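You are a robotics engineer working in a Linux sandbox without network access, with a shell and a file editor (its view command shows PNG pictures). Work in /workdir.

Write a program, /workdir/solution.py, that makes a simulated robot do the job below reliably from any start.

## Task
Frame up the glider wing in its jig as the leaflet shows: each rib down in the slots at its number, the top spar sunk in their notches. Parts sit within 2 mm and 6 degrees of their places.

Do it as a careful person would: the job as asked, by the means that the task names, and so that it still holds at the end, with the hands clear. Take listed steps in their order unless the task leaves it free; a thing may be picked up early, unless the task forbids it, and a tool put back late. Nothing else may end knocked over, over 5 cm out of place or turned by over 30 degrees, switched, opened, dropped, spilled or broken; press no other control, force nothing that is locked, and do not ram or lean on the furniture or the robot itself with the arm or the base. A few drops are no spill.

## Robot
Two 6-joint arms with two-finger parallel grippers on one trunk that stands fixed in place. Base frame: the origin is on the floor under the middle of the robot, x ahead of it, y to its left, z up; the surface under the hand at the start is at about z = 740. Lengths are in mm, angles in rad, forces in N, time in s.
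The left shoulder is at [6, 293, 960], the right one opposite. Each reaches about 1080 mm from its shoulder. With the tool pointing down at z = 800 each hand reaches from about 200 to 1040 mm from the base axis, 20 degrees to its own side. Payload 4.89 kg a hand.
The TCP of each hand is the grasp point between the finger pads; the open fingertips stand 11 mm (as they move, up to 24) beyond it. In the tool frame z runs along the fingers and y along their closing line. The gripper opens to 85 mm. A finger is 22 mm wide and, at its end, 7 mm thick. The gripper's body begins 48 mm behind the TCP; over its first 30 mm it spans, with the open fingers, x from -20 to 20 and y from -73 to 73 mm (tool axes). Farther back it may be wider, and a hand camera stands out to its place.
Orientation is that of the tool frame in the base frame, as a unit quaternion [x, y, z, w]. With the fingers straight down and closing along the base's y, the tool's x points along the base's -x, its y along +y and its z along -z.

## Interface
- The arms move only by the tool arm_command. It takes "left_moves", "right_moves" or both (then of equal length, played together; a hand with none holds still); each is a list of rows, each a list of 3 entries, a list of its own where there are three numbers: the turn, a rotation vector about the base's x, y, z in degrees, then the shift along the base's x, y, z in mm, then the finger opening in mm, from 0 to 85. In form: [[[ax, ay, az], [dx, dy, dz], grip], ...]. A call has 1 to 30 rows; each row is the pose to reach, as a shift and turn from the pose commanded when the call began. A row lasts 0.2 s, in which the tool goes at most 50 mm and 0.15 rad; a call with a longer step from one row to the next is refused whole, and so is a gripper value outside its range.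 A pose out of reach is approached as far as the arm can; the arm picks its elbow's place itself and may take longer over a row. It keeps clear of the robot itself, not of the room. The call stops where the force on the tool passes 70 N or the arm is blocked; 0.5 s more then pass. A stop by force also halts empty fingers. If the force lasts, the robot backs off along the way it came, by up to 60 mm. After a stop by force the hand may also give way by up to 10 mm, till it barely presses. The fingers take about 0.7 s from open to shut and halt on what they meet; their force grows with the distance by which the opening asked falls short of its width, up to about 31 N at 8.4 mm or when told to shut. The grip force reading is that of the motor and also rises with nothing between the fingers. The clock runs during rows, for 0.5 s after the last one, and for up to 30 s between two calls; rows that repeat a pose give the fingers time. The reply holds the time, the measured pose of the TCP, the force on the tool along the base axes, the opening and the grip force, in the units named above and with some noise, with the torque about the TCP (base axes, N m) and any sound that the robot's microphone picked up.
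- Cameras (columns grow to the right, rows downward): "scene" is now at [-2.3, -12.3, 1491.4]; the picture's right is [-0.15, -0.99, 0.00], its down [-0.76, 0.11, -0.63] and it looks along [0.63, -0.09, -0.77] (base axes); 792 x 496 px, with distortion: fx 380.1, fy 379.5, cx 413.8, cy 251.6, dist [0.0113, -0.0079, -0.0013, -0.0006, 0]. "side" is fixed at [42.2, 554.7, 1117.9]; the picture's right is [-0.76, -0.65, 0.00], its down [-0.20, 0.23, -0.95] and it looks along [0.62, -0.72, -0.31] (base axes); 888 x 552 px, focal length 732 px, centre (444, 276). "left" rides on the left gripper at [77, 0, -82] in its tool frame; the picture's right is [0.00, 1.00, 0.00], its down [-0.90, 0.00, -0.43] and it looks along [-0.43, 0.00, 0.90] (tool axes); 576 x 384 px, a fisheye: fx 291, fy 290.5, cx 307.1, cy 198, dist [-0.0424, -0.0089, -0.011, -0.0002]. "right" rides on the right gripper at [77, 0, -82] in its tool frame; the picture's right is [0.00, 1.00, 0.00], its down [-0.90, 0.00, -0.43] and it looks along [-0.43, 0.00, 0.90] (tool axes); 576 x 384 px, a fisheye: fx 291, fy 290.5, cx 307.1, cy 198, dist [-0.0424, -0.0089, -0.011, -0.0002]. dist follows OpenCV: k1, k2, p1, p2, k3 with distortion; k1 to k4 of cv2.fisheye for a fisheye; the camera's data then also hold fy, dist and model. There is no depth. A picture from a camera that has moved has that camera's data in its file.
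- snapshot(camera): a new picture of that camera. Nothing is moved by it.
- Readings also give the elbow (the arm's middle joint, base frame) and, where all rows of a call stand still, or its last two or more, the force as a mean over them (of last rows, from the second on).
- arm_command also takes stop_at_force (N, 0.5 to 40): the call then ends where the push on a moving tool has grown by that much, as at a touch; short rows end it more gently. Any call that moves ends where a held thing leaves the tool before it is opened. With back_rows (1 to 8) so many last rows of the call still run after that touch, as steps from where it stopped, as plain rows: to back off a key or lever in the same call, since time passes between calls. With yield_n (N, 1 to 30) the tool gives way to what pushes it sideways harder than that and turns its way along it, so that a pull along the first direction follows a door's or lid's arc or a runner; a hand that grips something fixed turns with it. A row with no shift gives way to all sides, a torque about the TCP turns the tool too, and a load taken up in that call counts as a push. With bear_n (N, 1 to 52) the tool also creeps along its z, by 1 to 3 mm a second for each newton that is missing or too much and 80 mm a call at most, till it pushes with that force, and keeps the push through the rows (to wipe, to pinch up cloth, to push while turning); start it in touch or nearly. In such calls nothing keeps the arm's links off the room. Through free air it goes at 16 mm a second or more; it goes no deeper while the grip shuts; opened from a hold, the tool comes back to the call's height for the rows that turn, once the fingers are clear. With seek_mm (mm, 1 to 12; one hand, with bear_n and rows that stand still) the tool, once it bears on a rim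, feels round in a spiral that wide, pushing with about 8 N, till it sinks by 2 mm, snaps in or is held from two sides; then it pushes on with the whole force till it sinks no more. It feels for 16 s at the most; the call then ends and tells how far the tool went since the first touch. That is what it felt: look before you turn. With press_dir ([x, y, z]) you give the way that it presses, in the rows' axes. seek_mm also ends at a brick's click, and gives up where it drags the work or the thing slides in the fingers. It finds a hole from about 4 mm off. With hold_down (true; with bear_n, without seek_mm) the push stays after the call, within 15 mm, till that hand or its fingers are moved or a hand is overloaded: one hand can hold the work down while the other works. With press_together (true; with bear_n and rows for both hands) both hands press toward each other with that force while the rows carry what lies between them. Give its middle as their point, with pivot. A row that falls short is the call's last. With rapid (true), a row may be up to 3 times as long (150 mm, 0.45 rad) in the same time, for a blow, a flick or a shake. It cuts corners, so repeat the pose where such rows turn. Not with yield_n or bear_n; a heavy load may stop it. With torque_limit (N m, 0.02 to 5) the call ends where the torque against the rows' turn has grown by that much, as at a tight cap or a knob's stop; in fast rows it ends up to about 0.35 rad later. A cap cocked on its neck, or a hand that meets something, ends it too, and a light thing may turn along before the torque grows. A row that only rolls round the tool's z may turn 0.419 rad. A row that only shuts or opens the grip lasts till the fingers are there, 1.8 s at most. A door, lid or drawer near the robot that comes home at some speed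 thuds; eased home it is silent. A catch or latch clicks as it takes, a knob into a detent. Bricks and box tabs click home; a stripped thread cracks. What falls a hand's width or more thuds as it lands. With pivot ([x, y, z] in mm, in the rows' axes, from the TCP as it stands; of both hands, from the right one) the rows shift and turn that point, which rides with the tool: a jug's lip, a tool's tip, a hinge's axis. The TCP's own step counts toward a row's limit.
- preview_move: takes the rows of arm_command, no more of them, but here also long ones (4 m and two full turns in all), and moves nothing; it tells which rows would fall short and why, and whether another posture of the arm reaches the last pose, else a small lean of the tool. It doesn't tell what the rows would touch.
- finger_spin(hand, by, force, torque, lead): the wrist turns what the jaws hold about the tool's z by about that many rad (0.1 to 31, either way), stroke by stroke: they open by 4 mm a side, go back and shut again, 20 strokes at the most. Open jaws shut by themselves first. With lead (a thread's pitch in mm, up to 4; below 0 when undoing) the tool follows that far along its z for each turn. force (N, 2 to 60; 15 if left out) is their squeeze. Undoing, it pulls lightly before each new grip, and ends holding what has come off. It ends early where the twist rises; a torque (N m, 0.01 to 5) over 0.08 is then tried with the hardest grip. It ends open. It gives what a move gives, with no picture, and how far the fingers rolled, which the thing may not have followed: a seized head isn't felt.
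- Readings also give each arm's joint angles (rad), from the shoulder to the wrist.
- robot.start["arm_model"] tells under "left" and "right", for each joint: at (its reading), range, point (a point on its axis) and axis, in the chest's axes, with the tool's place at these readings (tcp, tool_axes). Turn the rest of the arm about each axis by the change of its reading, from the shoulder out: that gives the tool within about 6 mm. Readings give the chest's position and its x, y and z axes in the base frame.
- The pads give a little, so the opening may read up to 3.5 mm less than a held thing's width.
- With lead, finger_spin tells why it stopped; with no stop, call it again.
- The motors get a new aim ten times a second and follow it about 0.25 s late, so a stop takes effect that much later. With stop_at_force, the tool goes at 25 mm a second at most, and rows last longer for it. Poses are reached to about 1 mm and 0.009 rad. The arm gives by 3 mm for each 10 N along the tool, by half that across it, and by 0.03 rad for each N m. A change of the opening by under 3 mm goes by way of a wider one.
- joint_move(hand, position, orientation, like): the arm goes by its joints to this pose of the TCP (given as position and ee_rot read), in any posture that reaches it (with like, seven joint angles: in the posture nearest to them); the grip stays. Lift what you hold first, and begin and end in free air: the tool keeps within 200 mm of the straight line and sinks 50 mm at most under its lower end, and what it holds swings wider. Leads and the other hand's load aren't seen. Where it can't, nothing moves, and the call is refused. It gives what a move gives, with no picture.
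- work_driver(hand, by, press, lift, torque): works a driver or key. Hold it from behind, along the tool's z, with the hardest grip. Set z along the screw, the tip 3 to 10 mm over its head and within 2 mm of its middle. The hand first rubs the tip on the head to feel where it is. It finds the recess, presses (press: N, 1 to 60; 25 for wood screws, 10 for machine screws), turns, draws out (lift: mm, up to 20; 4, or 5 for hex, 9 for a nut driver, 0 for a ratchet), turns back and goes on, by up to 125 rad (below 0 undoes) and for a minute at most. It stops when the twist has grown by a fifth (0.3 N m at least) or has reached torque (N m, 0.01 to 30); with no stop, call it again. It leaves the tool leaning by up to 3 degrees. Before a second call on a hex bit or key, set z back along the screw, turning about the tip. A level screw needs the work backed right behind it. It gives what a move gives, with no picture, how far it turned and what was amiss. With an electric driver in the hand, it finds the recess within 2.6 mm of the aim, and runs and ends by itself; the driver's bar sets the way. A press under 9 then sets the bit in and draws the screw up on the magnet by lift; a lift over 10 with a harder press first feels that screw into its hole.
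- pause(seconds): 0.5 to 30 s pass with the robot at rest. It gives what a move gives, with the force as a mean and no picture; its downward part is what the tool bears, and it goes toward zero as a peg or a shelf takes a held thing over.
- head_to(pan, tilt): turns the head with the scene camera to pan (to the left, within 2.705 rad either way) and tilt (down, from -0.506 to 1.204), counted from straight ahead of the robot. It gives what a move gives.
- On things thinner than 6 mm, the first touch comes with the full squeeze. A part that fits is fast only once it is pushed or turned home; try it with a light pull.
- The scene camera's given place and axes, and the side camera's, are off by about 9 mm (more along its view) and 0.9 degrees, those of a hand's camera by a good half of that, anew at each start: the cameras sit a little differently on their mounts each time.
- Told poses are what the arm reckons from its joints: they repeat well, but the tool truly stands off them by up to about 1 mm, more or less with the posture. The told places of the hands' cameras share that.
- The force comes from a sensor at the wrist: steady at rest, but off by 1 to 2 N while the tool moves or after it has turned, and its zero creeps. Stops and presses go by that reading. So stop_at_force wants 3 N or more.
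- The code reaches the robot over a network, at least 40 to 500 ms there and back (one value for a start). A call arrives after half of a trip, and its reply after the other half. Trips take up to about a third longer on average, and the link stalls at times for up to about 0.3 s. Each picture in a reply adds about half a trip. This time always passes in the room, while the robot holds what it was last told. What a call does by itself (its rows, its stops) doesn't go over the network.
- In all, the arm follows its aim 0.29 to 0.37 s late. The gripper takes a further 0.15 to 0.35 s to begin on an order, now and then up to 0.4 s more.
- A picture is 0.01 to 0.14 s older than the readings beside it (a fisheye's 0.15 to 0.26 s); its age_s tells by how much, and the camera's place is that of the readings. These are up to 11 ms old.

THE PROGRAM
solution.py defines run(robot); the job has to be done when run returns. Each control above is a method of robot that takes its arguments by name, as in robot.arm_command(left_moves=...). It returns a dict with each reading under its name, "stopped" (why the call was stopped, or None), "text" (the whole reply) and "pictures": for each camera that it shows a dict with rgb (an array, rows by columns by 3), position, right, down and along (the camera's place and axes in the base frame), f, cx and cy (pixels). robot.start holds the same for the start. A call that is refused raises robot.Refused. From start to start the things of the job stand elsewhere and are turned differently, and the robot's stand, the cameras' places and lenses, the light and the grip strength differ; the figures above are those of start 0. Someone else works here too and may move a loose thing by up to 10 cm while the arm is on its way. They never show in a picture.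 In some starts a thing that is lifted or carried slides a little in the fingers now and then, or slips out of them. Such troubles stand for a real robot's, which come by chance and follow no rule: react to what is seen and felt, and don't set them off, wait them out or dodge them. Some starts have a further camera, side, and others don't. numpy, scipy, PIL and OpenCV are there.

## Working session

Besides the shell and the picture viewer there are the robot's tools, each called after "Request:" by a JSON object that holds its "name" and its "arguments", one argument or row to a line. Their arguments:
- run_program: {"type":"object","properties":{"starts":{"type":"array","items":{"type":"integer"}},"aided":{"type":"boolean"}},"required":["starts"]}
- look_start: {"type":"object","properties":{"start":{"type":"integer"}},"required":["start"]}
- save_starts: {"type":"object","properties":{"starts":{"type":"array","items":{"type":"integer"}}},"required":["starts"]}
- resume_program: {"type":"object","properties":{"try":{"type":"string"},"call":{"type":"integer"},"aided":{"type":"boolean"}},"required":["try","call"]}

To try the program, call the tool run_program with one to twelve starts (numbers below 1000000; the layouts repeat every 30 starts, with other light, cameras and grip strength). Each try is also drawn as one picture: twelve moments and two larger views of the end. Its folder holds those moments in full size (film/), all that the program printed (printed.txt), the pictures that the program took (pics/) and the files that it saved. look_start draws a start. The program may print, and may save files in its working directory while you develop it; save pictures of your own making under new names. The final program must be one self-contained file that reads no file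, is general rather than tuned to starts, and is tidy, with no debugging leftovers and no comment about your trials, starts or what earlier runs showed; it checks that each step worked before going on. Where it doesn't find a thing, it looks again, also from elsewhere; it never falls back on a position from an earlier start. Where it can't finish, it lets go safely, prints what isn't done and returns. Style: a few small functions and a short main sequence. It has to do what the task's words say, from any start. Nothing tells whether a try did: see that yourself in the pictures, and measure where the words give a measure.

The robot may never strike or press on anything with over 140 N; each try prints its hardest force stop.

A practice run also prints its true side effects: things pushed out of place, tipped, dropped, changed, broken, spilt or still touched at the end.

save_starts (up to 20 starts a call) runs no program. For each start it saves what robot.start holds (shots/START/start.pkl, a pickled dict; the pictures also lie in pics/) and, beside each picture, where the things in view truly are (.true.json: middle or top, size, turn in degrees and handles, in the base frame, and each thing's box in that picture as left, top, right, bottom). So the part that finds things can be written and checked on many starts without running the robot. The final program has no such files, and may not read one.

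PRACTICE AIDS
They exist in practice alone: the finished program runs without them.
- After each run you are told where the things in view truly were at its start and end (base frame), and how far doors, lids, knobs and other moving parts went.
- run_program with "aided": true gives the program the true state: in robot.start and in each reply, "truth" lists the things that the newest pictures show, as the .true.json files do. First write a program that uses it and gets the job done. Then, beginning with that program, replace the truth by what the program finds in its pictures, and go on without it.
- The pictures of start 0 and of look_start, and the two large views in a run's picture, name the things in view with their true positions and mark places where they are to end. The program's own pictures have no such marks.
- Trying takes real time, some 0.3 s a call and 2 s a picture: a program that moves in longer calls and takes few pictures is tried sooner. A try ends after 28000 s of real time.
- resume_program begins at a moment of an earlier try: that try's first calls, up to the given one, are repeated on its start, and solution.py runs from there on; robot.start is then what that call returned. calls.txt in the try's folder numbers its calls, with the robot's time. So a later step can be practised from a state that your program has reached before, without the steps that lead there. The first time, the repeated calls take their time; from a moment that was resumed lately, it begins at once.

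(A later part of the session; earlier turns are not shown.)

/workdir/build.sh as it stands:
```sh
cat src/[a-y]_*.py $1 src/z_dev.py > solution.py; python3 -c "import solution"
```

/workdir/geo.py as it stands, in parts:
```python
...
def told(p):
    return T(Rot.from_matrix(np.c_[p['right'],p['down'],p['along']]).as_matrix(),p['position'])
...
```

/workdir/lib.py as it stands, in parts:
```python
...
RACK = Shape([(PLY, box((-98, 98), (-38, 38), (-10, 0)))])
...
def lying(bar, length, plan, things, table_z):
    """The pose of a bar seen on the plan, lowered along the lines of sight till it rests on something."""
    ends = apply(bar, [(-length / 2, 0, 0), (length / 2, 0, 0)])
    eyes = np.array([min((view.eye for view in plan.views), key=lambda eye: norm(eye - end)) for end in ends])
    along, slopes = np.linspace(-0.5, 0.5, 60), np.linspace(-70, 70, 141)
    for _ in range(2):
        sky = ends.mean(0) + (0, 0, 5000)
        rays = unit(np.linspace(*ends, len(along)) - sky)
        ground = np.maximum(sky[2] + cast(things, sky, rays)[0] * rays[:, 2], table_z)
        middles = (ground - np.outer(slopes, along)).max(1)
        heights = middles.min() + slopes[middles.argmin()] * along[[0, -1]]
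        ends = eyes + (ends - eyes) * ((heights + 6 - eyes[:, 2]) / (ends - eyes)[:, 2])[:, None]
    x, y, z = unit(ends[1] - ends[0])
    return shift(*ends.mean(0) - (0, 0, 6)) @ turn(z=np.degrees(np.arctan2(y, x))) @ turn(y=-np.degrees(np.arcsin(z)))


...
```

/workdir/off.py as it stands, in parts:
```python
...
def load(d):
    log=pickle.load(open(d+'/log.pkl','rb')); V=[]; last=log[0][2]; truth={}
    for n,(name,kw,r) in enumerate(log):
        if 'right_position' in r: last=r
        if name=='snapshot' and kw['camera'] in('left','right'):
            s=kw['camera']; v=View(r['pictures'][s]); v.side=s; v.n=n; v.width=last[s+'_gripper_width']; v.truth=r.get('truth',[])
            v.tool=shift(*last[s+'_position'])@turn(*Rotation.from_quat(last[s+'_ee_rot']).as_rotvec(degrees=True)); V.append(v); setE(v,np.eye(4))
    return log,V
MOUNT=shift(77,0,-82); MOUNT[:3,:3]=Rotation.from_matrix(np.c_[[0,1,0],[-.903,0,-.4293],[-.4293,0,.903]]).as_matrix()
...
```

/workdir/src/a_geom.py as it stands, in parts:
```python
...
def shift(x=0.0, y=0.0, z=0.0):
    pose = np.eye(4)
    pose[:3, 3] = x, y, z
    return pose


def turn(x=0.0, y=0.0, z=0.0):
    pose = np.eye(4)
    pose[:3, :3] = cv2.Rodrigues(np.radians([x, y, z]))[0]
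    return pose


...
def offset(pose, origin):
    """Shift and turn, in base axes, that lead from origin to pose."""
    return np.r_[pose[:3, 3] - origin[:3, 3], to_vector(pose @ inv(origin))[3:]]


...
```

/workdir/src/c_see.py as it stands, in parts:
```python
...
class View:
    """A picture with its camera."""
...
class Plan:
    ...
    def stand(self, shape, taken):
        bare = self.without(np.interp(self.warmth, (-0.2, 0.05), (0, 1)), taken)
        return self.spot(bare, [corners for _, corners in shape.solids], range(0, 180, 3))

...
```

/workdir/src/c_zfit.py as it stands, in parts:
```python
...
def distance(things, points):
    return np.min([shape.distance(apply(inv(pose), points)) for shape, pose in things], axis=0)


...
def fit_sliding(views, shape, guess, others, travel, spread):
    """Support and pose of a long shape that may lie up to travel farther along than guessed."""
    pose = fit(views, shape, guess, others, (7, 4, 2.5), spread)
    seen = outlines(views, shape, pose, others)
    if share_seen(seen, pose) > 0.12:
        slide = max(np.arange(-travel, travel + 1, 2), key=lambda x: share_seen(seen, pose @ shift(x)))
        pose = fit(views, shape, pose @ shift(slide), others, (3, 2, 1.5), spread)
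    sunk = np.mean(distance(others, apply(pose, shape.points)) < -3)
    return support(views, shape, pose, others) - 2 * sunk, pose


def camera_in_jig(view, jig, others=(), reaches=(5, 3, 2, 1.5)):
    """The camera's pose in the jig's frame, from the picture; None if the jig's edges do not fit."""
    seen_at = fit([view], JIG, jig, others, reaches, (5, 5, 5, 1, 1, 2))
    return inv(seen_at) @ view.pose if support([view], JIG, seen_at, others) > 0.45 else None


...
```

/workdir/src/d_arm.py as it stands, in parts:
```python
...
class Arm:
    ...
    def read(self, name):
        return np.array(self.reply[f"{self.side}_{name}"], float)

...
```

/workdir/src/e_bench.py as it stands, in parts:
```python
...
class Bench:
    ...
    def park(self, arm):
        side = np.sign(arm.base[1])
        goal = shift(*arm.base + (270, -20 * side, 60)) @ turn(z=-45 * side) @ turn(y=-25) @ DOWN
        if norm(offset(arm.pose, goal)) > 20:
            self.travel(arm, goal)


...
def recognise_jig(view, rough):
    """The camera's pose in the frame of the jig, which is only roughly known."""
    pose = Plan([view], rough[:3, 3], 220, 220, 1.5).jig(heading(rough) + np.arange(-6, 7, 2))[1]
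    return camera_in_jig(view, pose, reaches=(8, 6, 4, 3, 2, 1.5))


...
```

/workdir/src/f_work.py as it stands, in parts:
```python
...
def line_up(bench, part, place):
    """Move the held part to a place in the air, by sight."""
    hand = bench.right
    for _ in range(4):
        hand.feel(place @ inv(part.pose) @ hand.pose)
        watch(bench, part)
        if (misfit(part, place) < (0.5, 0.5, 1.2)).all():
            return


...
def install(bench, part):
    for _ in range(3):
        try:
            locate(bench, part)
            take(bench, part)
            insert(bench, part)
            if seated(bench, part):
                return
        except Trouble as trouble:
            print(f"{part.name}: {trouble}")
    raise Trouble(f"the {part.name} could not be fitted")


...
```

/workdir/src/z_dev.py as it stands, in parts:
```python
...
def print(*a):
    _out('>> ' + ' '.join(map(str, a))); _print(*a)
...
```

```bash
cd /workdir; cat runs/009_start4/notes.txt
```

```text
12 jig [593.9 -88.9 761.3 0.0 0.0 -0.0] [-4.1 -1.2 1.4 0.3 -0.4 0.6]
24 fixtures 0.50 [32.1 -261.9 -9.8 0.1] [31.8 201.4 -8.5 0.0] [226.0 -95.0 -20.0 -2.0]
24 bottom spar 0.76 @[625.7 172.2 755.6] h0 r0 err[-0.3 1.2 0.6] y0 t0
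24 top spar 0.73 @[625.8 144.2 755.6] h0 r0 err[-0.2 1.2 0.6] y0 t0
24 trailing edge 0.74 @[625.5 207.2 756.7] h-0 r0 err[-0.5 1.2 0.7] y10 t0
24 leading edge 0.71 @[625.6 110.3 760.6] h0 r-0 err[-0.4 1.3 1.6] y0 t0
29 rib 1 0.61 @[642.2 -351.0 756.0] h90 r-0 err[0.2 1.0 1.0] y0 t0
29 rib 2 0.51 @[546.1 -350.9 755.9] h90 r0 err[0.1 1.1 0.9] y0 t0
29 rib 3 0.63 @[706.2 -350.7 756.1] h90 r-0 err[0.2 1.3 1.1] y0 t0
29 rib 4 0.56 @[578.1 -351.0 755.8] h90 r-0 err[0.1 1.0 0.8] y0 t0
29 rib 5 0.55 @[674.1 -350.9 756.1] h90 r-0 err[0.1 1.1 1.1] y0 t0
29 rib 6 0.53 @[610.2 -351.0 755.9] h90 r0 err[0.2 1.0 0.9] y0 t0
  [30] right hand out of reach, approached as far as the arm can: row 16 (row 16: joint 3 at its end (1 is at the shoulder); short by 32.0 mm and 0.105 rad)
33 confirm leading edge 0.73 0.73 @[625.8 110.1 760.5] h0 r0 err[-0.2 1.1 1.5] y0 t0
33 grip 0 -2 12 0 0
35 pick 0.74 @[625.9 110.3 760.5] h-0 r0 err[-0.1 1.3 1.5] y0 t0
38 width 12.70 [-0.4 -0.2 0.0 0.2 0.3 -0.2]
39 target [0.0 -0.0 0.0 0.0 0.0 -0.0]
44 watch 0.68 home [-0.7 -0.1 30.0 0.0 -0.5 0.4] slid [0.4 0.7 0.4 -0.0 0.1 0.0]
47 watch 0.60 home [-0.7 -0.1 9.7 0.0 0.1 -0.1] slid [-0.9 -0.1 0.6 -0.0 -0.1 0.0]
50 watch 0.62 home [-0.5 -0.0 9.7 0.0 0.1 -0.1] slid [0.2 -0.0 -0.2 -0.0 0.1 -0.0]
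53 watch 0.66 home [1.0 -0.1 9.7 -0.0 0.0 -0.1] slid [0.7 0.0 -0.6 -0.0 0.1 0.0]
56 watch 0.64 home [-0.5 -0.1 8.7 -0.0 -0.0 -0.1] slid [-0.6 -0.0 0.5 -0.0 -0.3 -0.0]
57 force [-1.1 -0.4 2.7]
59 watch 0.58 home [-0.4 0.4 1.2 0.1 0.2 -0.0] slid [-0.1 -0.0 0.1 -0.0 0.2 0.0]
63 seated 0.62 [0.3 0.6 0.4 0.0 -0.1 -0.0] [0.3 0.6 0.7] @[557.0 -89.2 769.0] h-90 r0 err[-0.0 0.8 2.0] y-90 t0
  [65] right hand out of reach, approached as far as the arm can: row 16 (row 16: joint 3 at its end (1 is at the shoulder); short by 12.0 mm and 0.052 rad)
68 confirm bottom spar 0.71 0.71 @[626.1 171.7 756.8] h-0 r0 err[0.1 0.7 1.8] y0 t0
68 grip 0 -1 12 0 0
70 pick 0.63 @[626.1 172.1 756.8] h-0 r0 err[0.1 1.1 1.8] y0 t0
73 width 5.90 [-0.3 0.4 0.3 -0.1 0.1 0.1]
74 target [0.0 0.0 0.0 0.0 0.0 -0.0]
78 watch 0.73 home [-0.6 -0.1 26.5 0.2 -0.4 -0.2] slid [0.1 0.7 -1.4 0.0 -0.0 0.0]
81 watch 0.68 home [-0.2 0.0 7.4 0.2 0.1 -0.2] slid [-0.5 -0.0 0.2 0.0 -0.0 -0.0]
82 force [-0.7 -0.1 1.4]
84 watch 0.50 home [0.4 -0.0 0.1 -0.5 -0.0 -0.2] slid [0.6 0.0 -0.1 0.0 0.0 -0.0]
88 seated 0.51 [0.3 0.0 0.1 0.0 -0.0 -0.2] [0.3 0.4 0.1] @[593.9 -89.3 764.4] h-90 r0 err[-0.1 0.7 1.4] y-90 t0
  [90] right hand out of reach, approached as far as the arm can: row 15 (row 15: joint 3 at its end (1 is at the shoulder); short by 12.0 mm and 0.052 rad)
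93 confirm trailing edge 0.80 0.80 @[625.9 207.1 756.8] h-0 r0 err[-0.1 1.1 0.8] y10 t0
93 grip 0 -2 12 0 0
95 pick 0.78 @[625.9 207.1 756.8] h-0 r0 err[-0.1 1.1 0.8] y10 t0
98 width 19.50 [0.5 0.4 0.5 -0.3 -0.2 0.1]
99 target [-0.0 0.0 0.0 0.0 0.0 0.0]
103 watch 0.74 home [-1.4 -0.5 27.0 0.2 0.3 -0.1] slid [-0.7 0.7 -0.3 0.0 0.4 -0.1]
106 watch 0.73 home [-0.3 -0.5 7.2 0.1 0.4 -0.1] slid [0.0 0.0 0.1 0.0 -0.1 0.0]
109 watch 0.66 home [0.8 0.6 7.0 -0.4 -0.2 -0.1] slid [1.1 -0.0 -0.1 0.0 0.2 0.0]
112 watch 0.73 home [-0.2 -0.4 8.0 0.2 -0.1 -0.1] slid [-1.2 0.0 -0.1 0.0 -0.1 0.0]
115 watch 0.71 home [-0.5 0.6 7.0 -0.3 -0.1 -0.1] slid [0.0 -0.0 -0.1 0.0 0.1 0.0]
116 force [0.2 -0.1 1.2]
118 watch 0.73 home [-0.2 -0.1 0.0 0.2 -0.1 0.1] slid [-0.1 0.0 0.2 0.0 -0.1 -0.0]
122 seated 0.71 [-0.1 -0.1 0.0 0.0 -0.1 0.1] [0.1 0.4 0.2] @[669.2 -88.8 765.0] h-100 r0 err[0.2 1.2 1.0] y-90 t0
128 confirm rib 1 0.10 0.38 @[641.0 -327.5 739.1] h-90 r-90 err[-1.0 24.5 -15.9] y0 t0
141 fixtures 0.50 [32.1 -261.9 -9.9 0.0] [31.8 245.3 -8.0 0.1] [226.0 -95.0 -20.0 -2.0]
146 confirm rib 1 0.15 0.33 @[641.0 -327.2 738.6] h-91 r90 err[-1.0 24.8 -16.4] y0 t0
150 confirm rib 1 -0.04 0.31 @[641.4 -329.9 742.3] h-91 r-90 err[-0.6 22.1 -12.7] y0 t0
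154 confirm rib 1 -0.07 0.35 @[543.4 -349.3 741.7] h-89 r-90 err[-98.6 2.7 -13.3] y0 t0
167 fixtures 0.54 [32.4 -262.1 -10.4 0.0] [32.0 245.2 -8.3 -0.0] [226.0 -95.0 -20.0 -3.0]
172 confirm rib 1 0.14 0.14 @[641.9 -351.0 756.2] h90 r-0 err[-0.1 1.0 1.2] y0 t0
  [175] right hand out of reach, approached as far as the arm can: row 6 (row 6: joint 3 at its end (1 is at the shoulder); short by 11.0 mm and 0.087 rad)
176 confirm rib 1 0.13 0.26 @[700.8 141.8 762.8] h90 r90 err[58.8 493.8 7.8] y0 t0
180 confirm rib 1 -0.13 0.11 @[705.6 -354.3 749.8] h-91 r90 err[63.6 -2.3 -5.2] y0 t0
>> rib 1: it is not to be seen
193 fixtures 0.50 [32.0 -261.8 -9.5 -0.0] [32.0 245.3 -8.1 0.1] [226.0 -95.0 -20.0 -2.0]
198 confirm rib 1 0.12 0.34 @[640.9 -329.1 741.1] h-90 r90 err[-1.1 22.9 -13.9] y0 t0
202 confirm rib 1 -0.10 -0.11 @[545.9 -359.0 756.6] h90 r0 err[-96.1 -7.0 1.6] y0 t0
206 confirm rib 1 0.26 0.30 @[543.0 -348.6 741.5] h-92 r-90 err[-99.0 3.4 -13.5] y0 t0
219 fixtures 0.54 [32.6 -262.0 -10.3 0.0] [32.0 245.2 -8.2 -0.0] [226.0 -95.0 -20.0 -3.0]
224 confirm rib 1 0.17 0.27 @[643.1 -347.4 741.0] h-91 r-90 err[1.1 4.6 -14.0] y0 t0
228 confirm rib 1 -0.02 0.24 @[548.3 -335.2 754.6] h91 r90 err[-93.7 16.8 -0.4] y0 t0
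  [231] right hand out of reach, approached as far as the arm can: row 6 (row 6: joint 3 at its end (1 is at the shoulder); short by 12.0 mm and 0.105 rad)
232 confirm rib 1 0.35 0.27 @[705.3 164.8 776.3] h87 r90 err[63.3 516.8 21.3] y0 t0
>> rib 1: it is not to be seen
245 fixtures 0.50 [32.1 -262.0 -10.3 0.0] [32.0 245.2 -8.1 0.0] [226.0 -95.0 -20.0 -2.0]
250 confirm rib 1 0.07 0.35 @[641.8 -347.5 740.6] h-90 r90 err[-0.2 4.5 -14.4] y0 t0
254 confirm rib 1 -0.01 0.02 @[545.8 -354.0 749.1] h-92 r90 err[-96.2 -2.0 -5.9] y0 t0
258 confirm rib 1 -0.08 0.34 @[641.6 -329.2 740.2] h-90 r-90 err[-0.4 22.8 -14.8] y0 t0
271 fixtures 0.54 [32.2 -261.9 -9.8 0.0] [31.9 245.1 -8.0 0.0] [226.0 -95.0 -20.0 -3.0]
276 confirm rib 1 0.12 0.36 @[641.3 -329.6 741.5] h-91 r-90 err[-0.7 22.4 -13.5] y0 t0
280 confirm rib 1 0.12 0.20 @[704.1 -346.6 741.8] h-91 r-90 err[62.1 5.4 -13.2] y0 t0
284 confirm rib 1 -0.03 -0.21 @[704.9 -359.8 754.9] h89 r-0 err[62.9 -7.8 -0.1] y0 t0
>> rib 1: it is not to be seen
>> Not done: the rib 1 could not be fitted.
  [285] right hand out of reach, approached as far as the arm can: row 15 (row 15: the arm would meet the other arm; short by 16.0 mm and 0.035 rad)
>> cpu 93 calls 286 pics 134
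```

```bash
cd /workdir && cat > t6.py <<'E'
from off import *
log=pickle.load(open('runs/009_start4/log.pkl','rb'))
N=pickle.load(open('runs/009_start4/notes.pkl','rb'))
def tool(r,s='right'): return shift(*r[s+'_position'])@turn(*Rotation.from_quat(r[s+'_ee_rot']).as_rotvec(degrees=True))
for a,b,c in((40,60,45),(100,119,104)):
  ref=tool(log[c][2])
  for n in range(a,b):
    name,kw,r=log[n]
    if 'right_position' in r: print(n,'read',offset(tool(r),ref),r['t'],np.array(kw['right_moves'][-1][1]+kw['right_moves'][-1][0]) if 'right_moves' in kw else '')
    elif kw['camera']=='right':
        v=View(r['pictures']['right']); x=[m for m in N if m[0]==n+1]
        print(n,'  cam',offset(v.told@inv(MOUNT),ref),'seen',offset(x[0][4][0][1]@x[0][4][0][2],ref) if x else '')
E
OMP_NUM_THREADS=1 python3 t6.py
```

```text
40 read [-0.3   0.6  20.7  -0.57  0.08  0.49] 108.2 [ -69.   -199.03    2.14   -0.63    0.09  -89.78]
41 read [-0.2   0.8  20.6  -0.57  0.08  0.49] 111.9 
43   cam [-0.49  1.33 21.44 -0.56  0.    0.46] seen [-1.19  1.73 21.01 -0.77 -0.03  0.43]
45 read [ 0.  0.  0.  0.  0. -0.] 115.1 [  0.12  -0.91 -20.51   0.52   0.03  -0.39]
46   cam [-0.66  0.43  0.77 -0.07  0.   -0.03] seen [-1.08  0.58  0.1  -0.03 -0.05 -0.04]
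48 read [ 0.   0.1  0.1  0.   0.  -0. ] 117.0 [ 0.09 -0.64 -0.2  -0.13  0.05  0.06]
49   cam [-0.66  0.43  0.78 -0.07  0.   -0.03] seen [-1.    0.64  0.37 -0.14 -0.01 -0.02]
51 read [-0.1 -1.   0.1  0.   0.  -0. ] 118.9 [ 0.01 -0.48 -0.24 -0.09  0.01  0.05]
52   cam [-0.26 -0.76  0.67 -0.06  0.   -0.03] seen [-1.11 -0.16  0.88 -0.34  0.03 -0.06]
54 read [-0.2 -0.2 -0.6  0.   0.  -0. ] 120.8 [ 0.07  1.04 -0.15 -0.02 -0.03  0.09]
55   cam [-0.66  0.32  0.08 -0.08  0.   -0.04] seen [-1.06  0.64 -0.64 -0.07  0.02 -0.08]
57 read [ 0.5  -0.5  -8.5   0.   -0.    0.08] 123.6 [ 0.06 -0.5  -9.17  0.01 -0.03  0.1 ]
58   cam [ 0.29  0.13 -8.21  0.07  0.02  0.01] seen [-0.63  0.4  -8.19 -0.11 -0.07 -0.03]
100 read [ 0.2   0.7  19.3   0.04 -0.41 -0.  ] 194.1 [  42.9  -295.75   -0.56    0.22    0.35 -100.33]
101 read [ 0.    0.9  19.6   0.04 -0.41 -0.  ] 197.9 
102   cam [-0.2   1.38 20.37  0.02 -0.46  0.01] seen [-0.86  1.99 19.93 -0.19 -0.24 -0.02]
104 read [ 0.  0.  0.  0.  0. -0.] 200.7 [  0.35  -1.39 -19.49  -0.29   0.24   0.12]
105   cam [-0.06  0.5   0.67  0.04  0.06 -0.  ] seen [-1.05  0.85  0.11 -0.01 -0.21  0.02]
107 read [ 1.1  -1.   -0.2  -0.48  0.04  0.09] 202.8 [ 0.53 -0.29  0.27 -0.36  0.19  0.08]
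108   cam [ 0.76 -0.36  0.58 -0.43  0.06  0.01] seen [ 0.31  0.89 -0.02 -0.63  0.41 -0.03]
110 read [ 0.3  -0.1   0.7  -0.53 -0.44  0.  ] 204.7 [-0.61  0.87  0.46  0.08 -0.39  0.12]
111   cam [-0.33  0.57  1.53 -0.47 -0.44  0.01] seen [-0.93  0.86  1.03 -0.58 -0.17 -0.  ]
113 read [ 1.2   0.2  -0.2  -0.48  0.04  0.09] 206.6 [ 0.4  -0.27 -0.52  0.1   0.18  0.07]
114   cam [ 0.77  0.41  0.5  -0.45  0.03 -0.  ] seen [ 0.26  1.04  0.13 -0.65  0.37 -0.03]
116 read [ 0.1   0.   -7.1  -0.44 -0.37  0.25] 209.1 [-0.76 -0.38 -7.46  0.07 -0.33  0.11]
117   cam [ 0.01  0.39 -6.33 -0.42 -0.42  0.22] seen [-0.71  0.79 -6.99 -0.6  -0.18  0.21]
```

```bash
cd /workdir && python3 - <<'E'
def sub(f,a,b):
    s=open(f).read(); assert a in s,a; open(f,'w').write(s.replace(a,b))
sub('src/c_zfit.py',"np.mean(distance(others, apply","np.mean(distance([thing for thing in others if thing[0] is not RACK], apply")
sub('src/c_see.py',"for _, corners in shape.solids], range(0, 180, 3)","for _, corners in shape.solids[:2]], range(0, 180, 3)")
sub('src/c_zfit.py',"reaches=(5, 3, 2, 1.5)):\n    \"\"\"The camera's","reaches=(5, 3, 2, 1.5), spread=(2, 2, 1, 0.02, 0.02, 0.2)):\n    \"\"\"The camera's")
sub('src/c_zfit.py',"reaches, (5, 5, 5, 1, 1, 2))","reaches, spread)")
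sub('src/e_bench.py',"reaches=(8, 6, 4, 3, 2, 1.5))","reaches=(8, 6, 4, 3, 2, 1.5), spread=(5, 5, 5, 1, 1, 2))")
sub('src/e_bench.py',"(270, -20 * side, 60)","(300, 0, 60)")
sub('src/e_bench.py',"turn(z=-45 * side)","turn(z=-30 * side)")
sub('src/f_work.py',"< (0.5, 0.5, 1.2)).all()","< ((0.6, 0.6, 1.2) if part.is_rib or part.home[2, 3] else (1, 0.9, 1.5))).all()")
sub('src/f_work.py',"for _ in range(3):\n        try","for _ in range(2):\n        try")
E
cat > ed.py <<'E'
def sub(f,a,b):
    import glob
    f=glob.glob('/workdir/src/'+f+'*')[0]; s=open(f).read(); assert a in s,a; open(f,'w').write(s.replace(a,b))
def between(f,a,b,new):
    import glob
    f=glob.glob('/workdir/src/'+f+'*')[0]; s=open(f).read(); i=s.index(a); j=s.index(b,i) if b else len(s); open(f,'w').write(s[:i]+new+s[j:])
E
sh build.sh
```

```text
(no output)
```

Request:
{"name": "run_program", "arguments": {
  "starts": [4,0,7,8],
  "aided": true
}}

```text
start 4: the program ran to its end; ended at 567 s after 355 calls; force stops 0; side effects: none; picture: runs/010_start4/film.png
truly, at the start (base frame, mm): leading edge strip middle [626.0, 109.0, 759.0], turned 0.0 degrees; spruce spar middle [626.0, 143.0, 755.0], turned 0.0 degrees; spruce spar middle [626.0, 171.0, 755.0], turned 0.0 degrees; trailing edge strip middle [626.0, 206.0, 756.0], turned 10.0 degrees; wing rib middle [642.0, -352.0, 755.0], turned 0.0 degrees; wing rib middle [546.0, -352.0, 755.0], turned 0.0 degrees; wing rib middle [706.0, -352.0, 755.0], turned 0.0 degrees; wing rib middle [578.0, -352.0, 755.0], turned 0.0 degrees; wing rib middle [674.0, -352.0, 755.0], turned 0.0 degrees; wing rib middle [610.0, -352.0, 755.0], turned 0.0 degrees; green receiver card middle [656.0, 324.0, 766.0], turned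 -90.0 degrees; red receiver card middle [656.0, 358.0, 766.0], turned -90.0 degrees; blue receiver card middle [656.0, 392.0, 766.0], turned -90.0 degrees; timer battery middle [556.0, 395.0, 752.0], turned -86.0 degrees; yellow receiver card middle [656.0, 426.0, 766.0], turned -90.0 degrees; timer antenna middle [501.0, 485.0, 776.0], turned 90.0 degrees
truly, at the end (base frame, mm): leading edge strip middle [557.0, -90.0, 767.0], turned -90.0 degrees; spruce spar middle [595.0, -91.0, 778.0], turned -90.0 degrees; spruce spar middle [594.0, -90.0, 763.0], turned -90.0 degrees; trailing edge strip middle [670.0, -90.0, 764.0], turned -90.0 degrees; wing rib middle [624.0, 35.0, 771.0], turned -90.0 degrees; wing rib middle [619.0, -15.0, 771.0], turned -90.0 degrees; wing rib middle [614.0, -65.0, 771.0], turned -90.0 degrees; wing rib middle [610.0, -115.0, 771.0], turned -90.0 degrees; wing rib middle [605.0, -165.0, 771.0], turned -89.0 degrees; wing rib middle [601.0, -215.0, 771.0], turned -90.0 degrees; timer antenna middle [501.0, 485.0, 776.0], turned 90.0 degrees; timer battery middle [556.0, 395.0, 752.0], turned -86.0 degrees; thumb nut middle [501.0, 575.0, 746.0], turned 90.0 degrees; yellow receiver card middle [656.0, 426.0, 766.0], turned -90.0 degrees; blue receiver card middle [656.0, 392.0, 766.0], turned -90.0 degrees; red receiver card middle [656.0, 358.0, 766.0], turned -90.0 degrees
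cpu 73 calls 356 pics 169

start 0: the program ran to its end; ended at 226 s after 122 calls; force stops 0; side effects: none; picture: runs/010_start0/film.png
truly, at the start (base frame, mm): leading edge strip middle [561.0, -84.0, 759.0], turned 173.0 degrees; spruce spar middle [626.0, 143.0, 755.0], turned 0.0 degrees; spruce spar middle [626.0, 171.0, 755.0], turned 0.0 degrees; trailing edge strip middle [626.0, 206.0, 756.0], turned 10.0 degrees; wing rib middle [642.0, -352.0, 755.0], turned 0.0 degrees; wing rib middle [546.0, -352.0, 755.0], turned 0.0 degrees; wing rib middle [706.0, -352.0, 755.0], turned 0.0 degrees; wing rib middle [578.0, -352.0, 755.0], turned 0.0 degrees; wing rib middle [674.0, -352.0, 755.0], turned 0.0 degrees; wing rib middle [610.0, -352.0, 755.0], turned 0.0 degrees; green receiver card middle [656.0, 324.0, 766.0], turned -90.0 degrees; red receiver card middle [656.0, 358.0, 766.0], turned -90.0 degrees
truly, at the end (base frame, mm): leading edge strip middle [557.0, -90.0, 767.0], turned -90.0 degrees; spruce spar middle [626.0, 143.0, 755.0], turned 0.0 degrees; spruce spar middle [594.0, -90.0, 763.0], turned -90.0 degrees; trailing edge strip middle [627.0, 224.0, 756.0], turned 6.0 degrees; wing rib middle [642.0, -352.0, 755.0], turned 0.0 degrees; wing rib middle [546.0, -352.0, 755.0], turned 0.0 degrees; wing rib middle [706.0, -352.0, 755.0], turned 0.0 degrees; wing rib middle [578.0, -352.0, 755.0], turned 0.0 degrees; wing rib middle [674.0, -352.0, 755.0], turned 0.0 degrees; wing rib middle [610.0, -352.0, 755.0], turned 0.0 degrees; timer antenna middle [501.0, 485.0, 776.0], turned 90.0 degrees; timer battery middle [556.0, 395.0, 752.0], turned -86.0 degrees; thumb nut middle [501.0, 575.0, 746.0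], turned 90.0 degrees; yellow receiver card middle [656.0, 426.0, 766.0], turned -90.0 degrees; blue receiver card middle [656.0, 392.0, 766.0], turned -90.0 degrees; red receiver card middle [656.0, 358.0, 766.0], turned -90.0 degrees
trailing edge: the fingers did not get hold of it
trailing edge: the fingers did not get hold of it
Not done: the trailing edge could not be fitted.
cpu 48 calls 123 pics 55

start 7: the program ran to its end; ended at 607 s after 346 calls; force stops 0; side effects: none; picture: runs/010_start7/film.png
truly, at the start (base frame, mm): leading edge strip middle [563.0, 86.0, 758.0], turned 176.0 degrees; spruce spar middle [606.0, 123.0, 755.0], turned 0.0 degrees; spruce spar middle [626.0, 171.0, 755.0], turned 0.0 degrees; trailing edge strip middle [627.0, 203.0, 756.0], turned 6.0 degrees; wing rib middle [642.0, -352.0, 755.0], turned 0.0 degrees; wing rib middle [546.0, -352.0, 755.0], turned 0.0 degrees; wing rib middle [706.0, -352.0, 755.0], turned 0.0 degrees; wing rib middle [578.0, -352.0, 755.0], turned 0.0 degrees; wing rib middle [674.0, -352.0, 755.0], turned 0.0 degrees; wing rib middle [610.0, -352.0, 755.0], turned 0.0 degrees; green receiver card middle [656.0, 324.0, 766.0], turned -90.0 degrees; red receiver card middle [656.0, 358.0, 766.0], turned -90.0 degrees; blue receiver card middle [656.0, 392.0, 766.0], turned -90.0 degrees; timer battery middle [556.0, 395.0, 752.0], turned -86.0 degrees; yellow receiver card middle [656.0, 426.0, 766.0], turned -90.0 degrees; wing leaflet middle [878.0, -214.0, 873.0], turned -90.0 degrees
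truly, at the end (base frame, mm): leading edge strip middle [556.0, -91.0, 767.0], turned -90.0 degrees; spruce spar middle [593.0, -90.0, 778.0], turned -90.0 degrees; spruce spar middle [594.0, -90.0, 763.0], turned -90.0 degrees; trailing edge strip middle [669.0, -90.0, 764.0], turned -90.0 degrees; wing rib middle [622.0, 35.0, 771.0], turned -90.0 degrees; wing rib middle [618.0, -15.0, 771.0], turned -90.0 degrees; wing rib middle [613.0, -65.0, 771.0], turned -90.0 degrees; wing rib middle [609.0, -115.0, 771.0], turned -90.0 degrees; wing rib middle [604.0, -165.0, 771.0], turned -90.0 degrees; wing rib middle [600.0, -215.0, 770.0], turned -90.0 degrees; timer antenna middle [501.0, 485.0, 776.0], turned 90.0 degrees; timer battery middle [556.0, 395.0, 752.0], turned -86.0 degrees; thumb nut middle [501.0, 575.0, 746.0], turned 90.0 degrees; yellow receiver card middle [656.0, 426.0, 766.0], turned -90.0 degrees; blue receiver card middle [656.0, 392.0, 766.0], turned -90.0 degrees; red receiver card middle [656.0, 358.0, 766.0], turned -90.0 degrees
trailing edge: the fingers did not get hold of it
cpu 79 calls 347 pics 160

start 8: the program ran to its end; ended at 330 s after 142 calls; force stops 0; side effects: none; picture: runs/010_start8/film.png
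truly, at the start (base frame, mm): leading edge strip middle [463.0, -153.0, 754.0], turned 131.0 degrees; spruce spar middle [608.0, 128.0, 755.0], turned -3.0 degrees; spruce spar middle [626.0, 171.0, 755.0], turned 0.0 degrees; trailing edge strip middle [628.0, 206.0, 756.0], turned 10.0 degrees; wing rib middle [642.0, -352.0, 755.0], turned 0.0 degrees; wing rib middle [546.0, -352.0, 755.0], turned 0.0 degrees; wing rib middle [706.0, -352.0, 755.0], turned 0.0 degrees; wing rib middle [578.0, -352.0, 755.0], turned 0.0 degrees; wing rib middle [674.0, -352.0, 755.0], turned 0.0 degrees; wing rib middle [610.0, -352.0, 755.0], turned 0.0 degrees; green receiver card middle [656.0, 324.0, 766.0], turned -90.0 degrees; wing leaflet middle [844.0, -173.0, 873.0], turned -94.0 degrees
truly, at the end (base frame, mm): leading edge strip middle [557.0, -90.0, 767.0], turned -90.0 degrees; spruce spar middle [608.0, 128.0, 755.0], turned -3.0 degrees; spruce spar middle [594.0, -90.0, 763.0], turned -90.0 degrees; trailing edge strip middle [663.0, -95.0, 769.0], turned -92.0 degrees; wing rib middle [642.0, -352.0, 755.0], turned 0.0 degrees; wing rib middle [546.0, -352.0, 755.0], turned 0.0 degrees; wing rib middle [706.0, -352.0, 755.0], turned 0.0 degrees; wing rib middle [578.0, -352.0, 755.0], turned 0.0 degrees; wing rib middle [674.0, -352.0, 755.0], turned 0.0 degrees; wing rib middle [610.0, -352.0, 755.0], turned 0.0 degrees; timer antenna middle [501.0, 485.0, 776.0], turned 90.0 degrees; timer battery middle [556.0, 395.0, 752.0], turned -86.0 degrees; thumb nut middle [501.0, 575.0, 746.0], turned 90.0 degrees; yellow receiver card middle [656.0, 426.0, 766.0], turned -90.0 degrees; blue receiver card middle [656.0, 392.0, 766.0], turned -90.0 degrees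; red receiver card middle [656.0, 358.0, 766.0], turned -90.0 degrees
trailing edge: the fingers did not get hold of it
trailing edge: the left arm was stopped on its way
Not done: the trailing edge could not be fitted.
Traceback (most recent call last):
  File "solution.py", line 1084, in run
    try: _run(REC)
         ~~~~^^^^^
  File "solution.py", line 1041, in run
    bench.park(bench.right)
    ~~~~~~~~~~^^^^^^^^^^^^^
  File "solution.py", line 701, in park
    self.travel(arm, goal)
    ~~~~~~~~~~~^^^^^^^^^^^
  File "solution.py", line 680, in travel
    self.check_load(arm)
    ~~~~~~~~~~~~~~~^^^^^
  File "solution.py", line 688, in check_load
    raise Trouble("it slipped out of the fingers")
<run_path>.Trouble: it slipped out of the fingers

cpu 57 calls 143 pics 63
```

```bash
cd /workdir; sed -n '/confirm rib 1/,$p' runs/010_start4/notes.txt | cut -c1-150 | head -120
```

```text
123 confirm rib 1 0.54 0.39 @[641.9 -351.1 755.7] h90 r-0 err[-0.1 0.9 0.7] y0 t0
123 grip 0 8.50 12 0 0
125 pick 0.63 @[642.0 -351.1 755.7] h90 r-0 err[0.0 0.9 0.7] y0 t0
128 width 3.10 [-0.0 -0.5 -0.0 0.1 0.3 -0.1]
129 target [0.3 -0.1 0.0 0.0 0.0 0.0]
133 watch 0.62 home [-0.2 0.8 37.7 -0.2 0.5 0.3] slid [-1.0 0.7 1.1 -0.0 0.5 0.0]
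136 watch 0.69 home [0.6 -0.2 17.5 -0.2 0.3 -0.2] slid [-0.4 -0.0 0.4 0.0 0.2 -0.0]
  [137] stopped in row 12 (right hand): touch
137 force [-0.4 0.4 1.4]
139 watch 0.68 home [1.1 0.8 5.8 0.3 -0.5 -0.2] slid [0.3 0.0 -0.2 0.0 -0.2 0.0]
143 watch 0.70 home [0.9 -0.8 28.1 -0.2 -0.1 0.3] slid [-0.0 0.0 -0.5 -0.0 -0.1 0.0]
146 watch 0.70 home [1.7 0.5 17.1 0.3 0.3 -0.2] slid [-0.3 -0.1 0.4 0.0 0.3 -0.0]
147 force [-0.7 -0.2 2.7]
149 watch 0.64 home [-0.8 -0.2 0.6 -0.2 0.2 -0.3] slid [-0.6 -0.0 0.0 -0.0 -0.1 -0.1]
153 seated 0.71 [-0.1 -0.1 0.4 -0.0 -0.0 -0.1] [0.1 0.2 0.4] @[622.4 35.9 772.2] h-0 r-0 err[-0.6 0.9 1.2] y-90 t0
158 confirm rib 2 0.61 0.35 @[546.0 -351.0 755.9] h90 r0 err[-0.0 1.0 0.9] y0 t0
158 grip 0 8.50 12 0 0
160 pick 0.66 @[545.7 -351.0 755.9] h90 r0 err[-0.3 1.0 0.9] y0 t0
163 width 2.80 [0.3 -0.1 0.6 -0.3 0.2 -0.2]
164 target [0.3 -0.1 0.0 0.0 0.0 0.0]
168 watch 0.69 home [-0.3 0.3 36.5 -0.2 0.1 0.4] slid [-1.5 0.7 -0.1 -0.0 0.1 -0.0]
171 watch 0.78 home [1.1 0.3 16.9 0.2 -0.5 -0.1] slid [0.1 0.0 0.1 -0.0 -0.2 -0.1]
  [172] stopped in row 11 (right hand): touch
172 force [0.0 0.2 1.2]
174 watch 0.67 home [0.8 0.0 6.9 -0.3 0.5 -0.1] slid [-0.0 0.0 -0.1 -0.0 0.5 0.0]
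178 watch 0.72 home [1.3 0.0 27.1 0.2 -0.7 0.4] slid [0.3 0.0 -0.5 0.0 -0.7 0.0]
181 watch 0.77 home [0.7 -0.4 17.2 -0.3 0.6 -0.2] slid [-0.0 -0.0 0.4 0.0 0.3 -0.0]
184 watch 0.78 home [1.1 -0.1 17.0 0.2 -0.0 -0.2] slid [-0.1 -0.0 -0.0 0.0 -0.0 0.0]
  [185] stopped in row 12 (right hand): touch
185 force [-0.2 0.1 1.0]
187 watch 0.70 home [0.7 -0.3 5.7 0.2 -0.3 0.4] slid [-0.1 0.0 -0.0 -0.0 0.2 0.0]
191 watch 0.72 home [1.5 0.3 28.8 -0.3 0.1 -0.1] slid [0.2 -0.0 -0.1 0.0 -0.2 0.0]
194 watch 0.78 home [0.7 -0.1 16.4 0.2 0.2 -0.2] slid [-0.1 -0.0 0.2 0.0 0.1 -0.0]
  [195] stopped in row 12 (right hand): touch
195 force [-0.9 0.1 1.5]
197 watch 0.71 home [0.6 -0.5 5.7 0.1 -0.2 0.4] slid [-0.1 0.0 -0.1 -0.0 0.1 0.0]
201 watch 0.71 home [2.0 0.7 28.3 -0.3 -0.0 -0.1] slid [0.3 -0.0 -0.3 0.0 -0.4 -0.0]
204 watch 0.78 home [0.1 -0.0 17.2 0.3 0.1 -0.1] slid [-0.4 -0.0 0.4 0.0 0.1 0.0]
207 watch 0.77 home [1.2 -0.3 17.2 -0.3 0.1 -0.1] slid [-0.0 0.0 -0.0 0.0 0.0 -0.0]
  [208] stopped in row 11 (right hand): touch
208 force [0.2 -0.2 0.4]
210 watch 0.67 home [0.8 -0.2 5.9 0.2 -0.2 -0.1] slid [0.1 -0.0 0.0 0.0 0.3 0.0]
215 seated 0.67 [-0.2 -0.3 0.6 0.0 0.1 0.2] [0.2 0.4 0.7] @[617.7 -14.1 772.4] h0 r0 err[-1.3 0.9 1.4] y-90 t0
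220 confirm rib 3 0.61 0.32 @[705.9 -351.5 756.3] h90 r-0 err[-0.1 0.5 1.3] y0 t0
220 grip 0 8.50 12 0 0
222 pick 0.66 @[705.8 -351.5 756.3] h90 r-0 err[-0.2 0.5 1.3] y0 t0
225 width 2.80 [-0.2 -0.5 0.2 0.0 -0.3 0.0]
226 target [0.4 -0.1 0.0 0.0 0.0 0.0]
230 watch 0.69 home [-0.5 0.8 36.6 0.2 0.7 0.1] slid [-0.9 0.7 0.1 -0.0 0.7 -0.0]
233 watch 0.73 home [0.9 0.2 17.5 0.2 0.0 -0.5] slid [-0.1 0.0 -0.1 -0.0 -0.2 -0.1]
  [234] stopped in row 11 (right hand): touch
234 force [-0.5 0.2 0.2]
236 watch 0.62 home [1.1 -0.2 5.8 -0.3 -0.2 0.0] slid [0.2 0.1 -0.2 0.0 -0.0 -0.0]
240 watch 0.73 home [0.4 -0.0 27.5 0.3 -0.2 -0.0] slid [0.3 -0.1 -0.3 0.0 -0.5 -0.0]
243 watch 0.74 home [1.6 -0.3 18.2 -0.3 0.3 0.0] slid [-0.4 -0.0 0.5 -0.0 0.5 0.0]
246 watch 0.74 home [1.8 -0.2 17.3 0.2 -0.2 0.5] slid [0.2 -0.0 -0.0 0.0 -0.0 0.0]
247 force [-0.9 -0.6 3.6]
249 watch 0.55 home [-0.3 0.3 0.4 -0.3 -0.1 -0.0] slid [-0.6 0.1 -0.1 -0.0 -0.3 -0.1]
253 seated 0.64 [-0.0 0.3 0.4 -0.0 -0.1 -0.2] [0.1 0.5 0.5] @[613.4 -63.7 772.2] h-0 r-0 err[-0.6 1.3 1.2] y-90 t0
258 confirm rib 4 0.56 0.45 @[578.0 -351.2 755.5] h90 r0 err[-0.0 0.8 0.5] y0 t0
258 grip 0 8.50 12 0 0
260 pick 0.71 @[577.9 -351.2 755.5] h90 r0 err[-0.1 0.8 0.5] y0 t0
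263 width 2.80 [0.8 -0.4 0.6 -0.3 0.1 0.2]
264 target [0.4 -0.1 0.0 0.0 0.0 0.0]
268 watch 0.72 home [-0.4 1.3 36.7 0.0 0.0 -0.1] slid [-0.8 0.8 0.1 -0.0 0.1 -0.1]
271 watch 0.66 home [1.1 0.3 16.6 -0.0 -0.0 -0.1] slid [0.1 -0.0 -0.0 0.0 -0.1 0.0]
272 force [-0.1 0.1 0.1]
274 watch 0.38 home [0.1 -0.6 0.3 -0.0 -0.1 0.4] slid [-0.3 0.0 0.1 -0.0 -0.1 0.0]
278 seated 0.49 [0.1 -0.4 0.3 0.0 0.1 0.2] [0.1 0.5 0.4] @[609.1 -114.2 772.1] h0 r0 err[-0.9 0.8 1.1] y-90 t0
283 confirm rib 5 0.52 0.27 @[673.7 -351.0 755.6] h90 r-0 err[-0.3 1.0 0.6] y0 t0
283 grip 0 8.50 12 0 0
285 pick 0.66 @[673.6 -351.0 755.6] h90 r-0 err[-0.4 1.0 0.6] y0 t0
288 width 2.80 [-0.0 -0.2 0.1 0.4 -0.1 0.0]
289 target [0.4 -0.0 0.0 0.0 0.0 0.0]
293 watch 0.59 home [-1.4 0.4 37.1 -0.3 1.6 -0.2] slid [-1.4 0.6 0.1 -0.0 1.3 0.0]
296 watch 0.61 home [1.3 0.4 17.2 0.3 -0.7 -0.2] slid [-0.0 0.1 0.1 0.0 -0.7 0.0]
297 force [0.3 -0.1 0.0]
299 watch 0.30 home [-0.2 0.1 0.2 -0.1 -0.1 0.3] slid [-0.5 -0.1 0.4 0.0 0.0 0.0]
303 seated 0.54 [-0.1 0.3 0.2 0.0 0.1 0.1] [0.1 0.4 0.2] @[604.4 -163.6 772.0] h0 r0 err[-0.6 1.4 1.0] y-90 t0
308 confirm rib 6 0.56 0.10 @[609.9 -351.0 756.1] h90 r0 err[-0.1 1.0 1.1] y0 t0
308 grip 0 8.50 12 0 0
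310 pick 0.60 @[609.9 -351.0 756.1] h90 r0 err[-0.1 1.0 1.1] y0 t0
313 width 2.80 [-0.1 0.1 0.0 -0.0 0.2 -0.1]
314 target [0.4 -0.0 0.0 0.0 0.0 0.0]
318 watch 0.67 home [-1.6 0.6 36.0 -0.1 0.3 0.3] slid [-1.3 0.7 -0.2 -0.0 0.2 0.0]
321 watch 0.52 home [1.2 -0.1 17.3 -0.1 -0.2 -0.3] slid [-0.3 -0.0 0.6 0.0 -0.0 0.0]
322 force [-0.1 0.2 2.4]
324 watch 0.38 home [-0.5 -0.0 0.3 -0.1 0.3 0.2] slid [-0.8 -0.1 -0.2 0.0 0.2 0.0]
328 seated 0.56 [-0.0 0.1 0.4 -0.0 0.2 0.2] [0.0 0.2 0.5] @[600.0 -213.8 772.2] h0 r-0 err[-1.0 1.2 1.2] y-90 t0
  [330] right hand out of reach, approached as far as the arm can: row 12 (row 12: joint 3 at its end (1 is at the shoulder); short by 42.0 mm and 0.0
333 confirm top spar 0.69 0.69 @[625.9 143.6 757.1] h-0 r0 err[-0.1 0.6 2.1] y0 t0
333 grip 0 -1 12 0 0
335 pick 0.63 @[625.9 144.1 757.1] h-0 r0 err[-0.1 1.1 2.1] y0 t0
338 width 5.90 [-0.2 0.1 -0.2 0.1 -0.3 0.1]
339 target [0.1 0.4 -0.0 0.0 0.0 0.0]
343 watch 0.70 home [-1.0 0.1 27.3 0.0 0.4 -0.1] slid [-0.3 0.7 -0.6 0.0 0.2 0.0]
346 watch 0.71 home [-0.4 0.2 8.6 0.0 -0.1 -0.1] slid [-0.4 0.0 -0.0 0.0 -0.0 -0.0]
347 force [0.1 0.2 2.4]
349 watch 0.74 home [1.5 0.6 0.1 0.1 -0.0 -0.2] slid [1.1 0.0 0.0 0.0 0.0 -0.0]
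353 seated 0.70 [0.9 0.6 0.1 0.0 0.0 -0.1] [0.9 0.9 0.1] @[594.4 -89.9 779.4] h-90 r0 err[-0.6 1.1 1.4] y-90 t0
>> cpu 73 calls 356 pics 169
```

View /workdir/runs/010_start4/film.png

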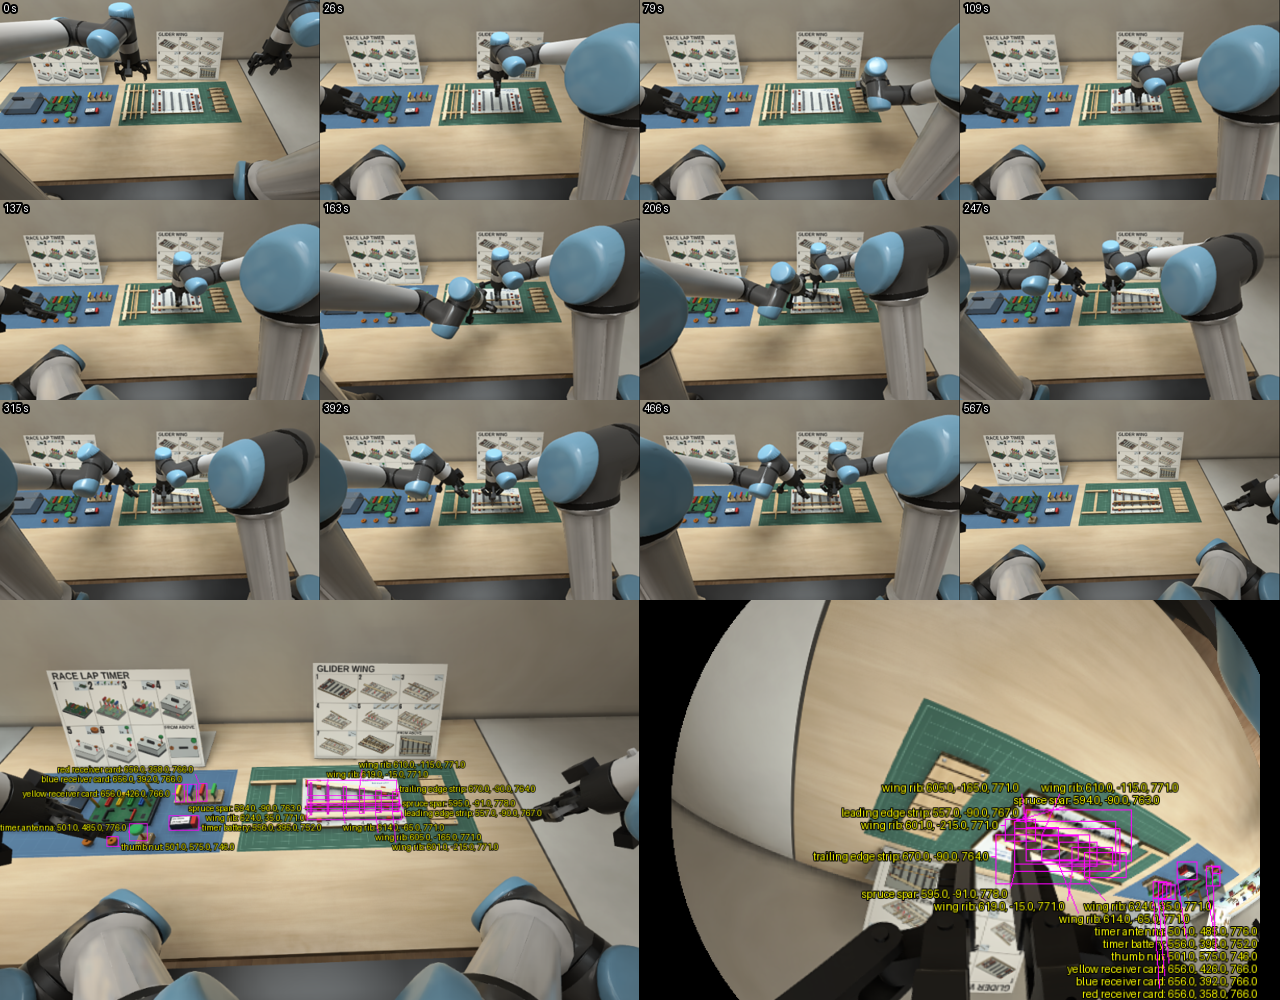

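```bash
cd /workdir && for s in 0 8; do sed -n '/confirm trail/,$p' runs/010_start$s/notes.txt | cut -c1-200 | head -18; echo; done;  sed -n '/confirm trail/,$p' runs/010_start7/notes.txt | cut -c1-200 | head -13
```

```text
103 confirm trailing edge 0.74 0.73 @[625.6 205.3 758.3] h-0 r1 err[-0.4 -0.7 2.3] y10 t0
103 grip 0 -2 12 0 0
105 pick 0.76 @[625.6 205.8 758.3] h-0 r1 err[-0.4 -0.2 2.3] y10 t0
108 width 0.00 [0.8 0.4 5.9 -0.1 -0.3 -0.2]
>> trailing edge: the fingers did not get hold of it
  [111] right hand out of reach, approached as far as the arm can: row 5 (row 5: joint 3 at its end (1 is at the shoulder); short by 4.0 mm and 0.035 rad)
114 confirm trailing edge 0.50 0.50 @[626.7 210.9 761.5] h1 r1 err[0.7 -2.1 5.5] y10 t0
114 grip 0 -2 12 0 0
116 pick 0.59 @[626.7 212.8 761.6] h-0 r1 err[0.7 -0.2 5.6] y10 t0
119 width 0.00 [0.7 0.5 3.0 -0.2 -0.2 -0.2]
>> trailing edge: the fingers did not get hold of it
>> Not done: the trailing edge could not be fitted.
>> cpu 48 calls 123 pics 55

105 confirm trailing edge 0.76 0.75 @[628.2 205.8 757.3] h-1 r1 err[0.2 -0.2 1.3] y10 t0
105 grip 0 -2 12 0 0
107 pick 0.78 @[628.2 206.0 757.3] h-1 r1 err[0.2 -0.0 1.3] y10 t0
110 width 0.00 [1.2 0.5 6.6 0.1 -0.1 0.1]
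>> trailing edge: the fingers did not get hold of it
  [113] right hand out of reach, approached as far as the arm can: row 5 (row 5: joint 3 at its end (1 is at the shoulder); short by 5.0 mm and 0.035 rad)
116 confirm trailing edge 0.26 0.38 @[628.2 208.4 759.1] h-0 r165 err[0.2 -9.6 3.1] y13 t0
128 fixtures 0.51 [31.9 -261.6 -9.6 0.0] [31.9 245.2 -8.3 -0.0] [157.0 -77.0 -20.0 -4.0]
  [129] right hand out of reach, approached as far as the arm can: row 18 (row 18: joint 3 at its end (1 is at the shoulder); short by 19.0 mm and 0.052 rad)
132 confirm trailing edge 0.76 0.76 @[628.5 218.2 757.0] h3 r0 err[0.5 0.2 1.0] y13 t0
132 grip 0 -2 12 0 0
134 pick 0.78 @[628.4 218.3 757.0] h3 r0 err[0.4 0.3 1.0] y13 t0
137 width 19.50 [-0.0 -0.1 0.4 -0.3 -0.3 0.4]
138 target [0.0 0.0 0.0 0.0 0.0 -0.0]
  [140] stopped in row 16 (right hand): the held thing left the tool; the commanded pose is now the measured one
>> trailing edge: the left arm was stopped on its way
>> Not done: the trailing edge could not be fitted.
>> Traceback (most recent call last):

84 confirm trailing edge 0.81 0.81 @[628.1 202.3 757.3] h-4 r0 err[1.1 -0.7 1.3] y6 t0
84 grip 0 -2 12 0 0
86 pick 0.78 @[628.1 202.6 757.3] h-4 r0 err[1.1 -0.4 1.3] y6 t0
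  [89] stopped in row 2 (right hand): the held thing left the tool; the commanded pose is now the measured one
89 width 0.00 [0.5 0.8 7.2 0.3 -0.3 0.2]
>> trailing edge: the fingers did not get hold of it
  [92] right hand out of reach, approached as far as the arm can: row 5 (row 5: joint 3 at its end (1 is at the shoulder); short by 4.0 mm and 0.035 rad)
95 confirm trailing edge 0.38 0.38 @[627.2 207.3 762.7] h-3 r0 err[-1.8 -3.7 6.7] y5 t0
107 fixtures 0.52 [31.9 -262.0 -10.1 0.1] [31.6 245.1 -8.3 0.0] [190.1 -124.9 -20.0 0.0]
  [108] right hand out of reach, approached as far as the arm can: row 17 (row 17: joint 3 at its end (1 is at the shoulder); short by 19.0 mm and 0.035 rad)
111 confirm trailing edge 0.78 0.78 @[629.4 210.6 757.2] h-5 r0 err[0.4 -0.4 1.2] y5 t0
111 grip 0 -2 12 0 0
113 pick 0.79 @[629.4 210.9 757.2] h-5 r0 err[0.4 -0.1 1.2] y5 t0
```

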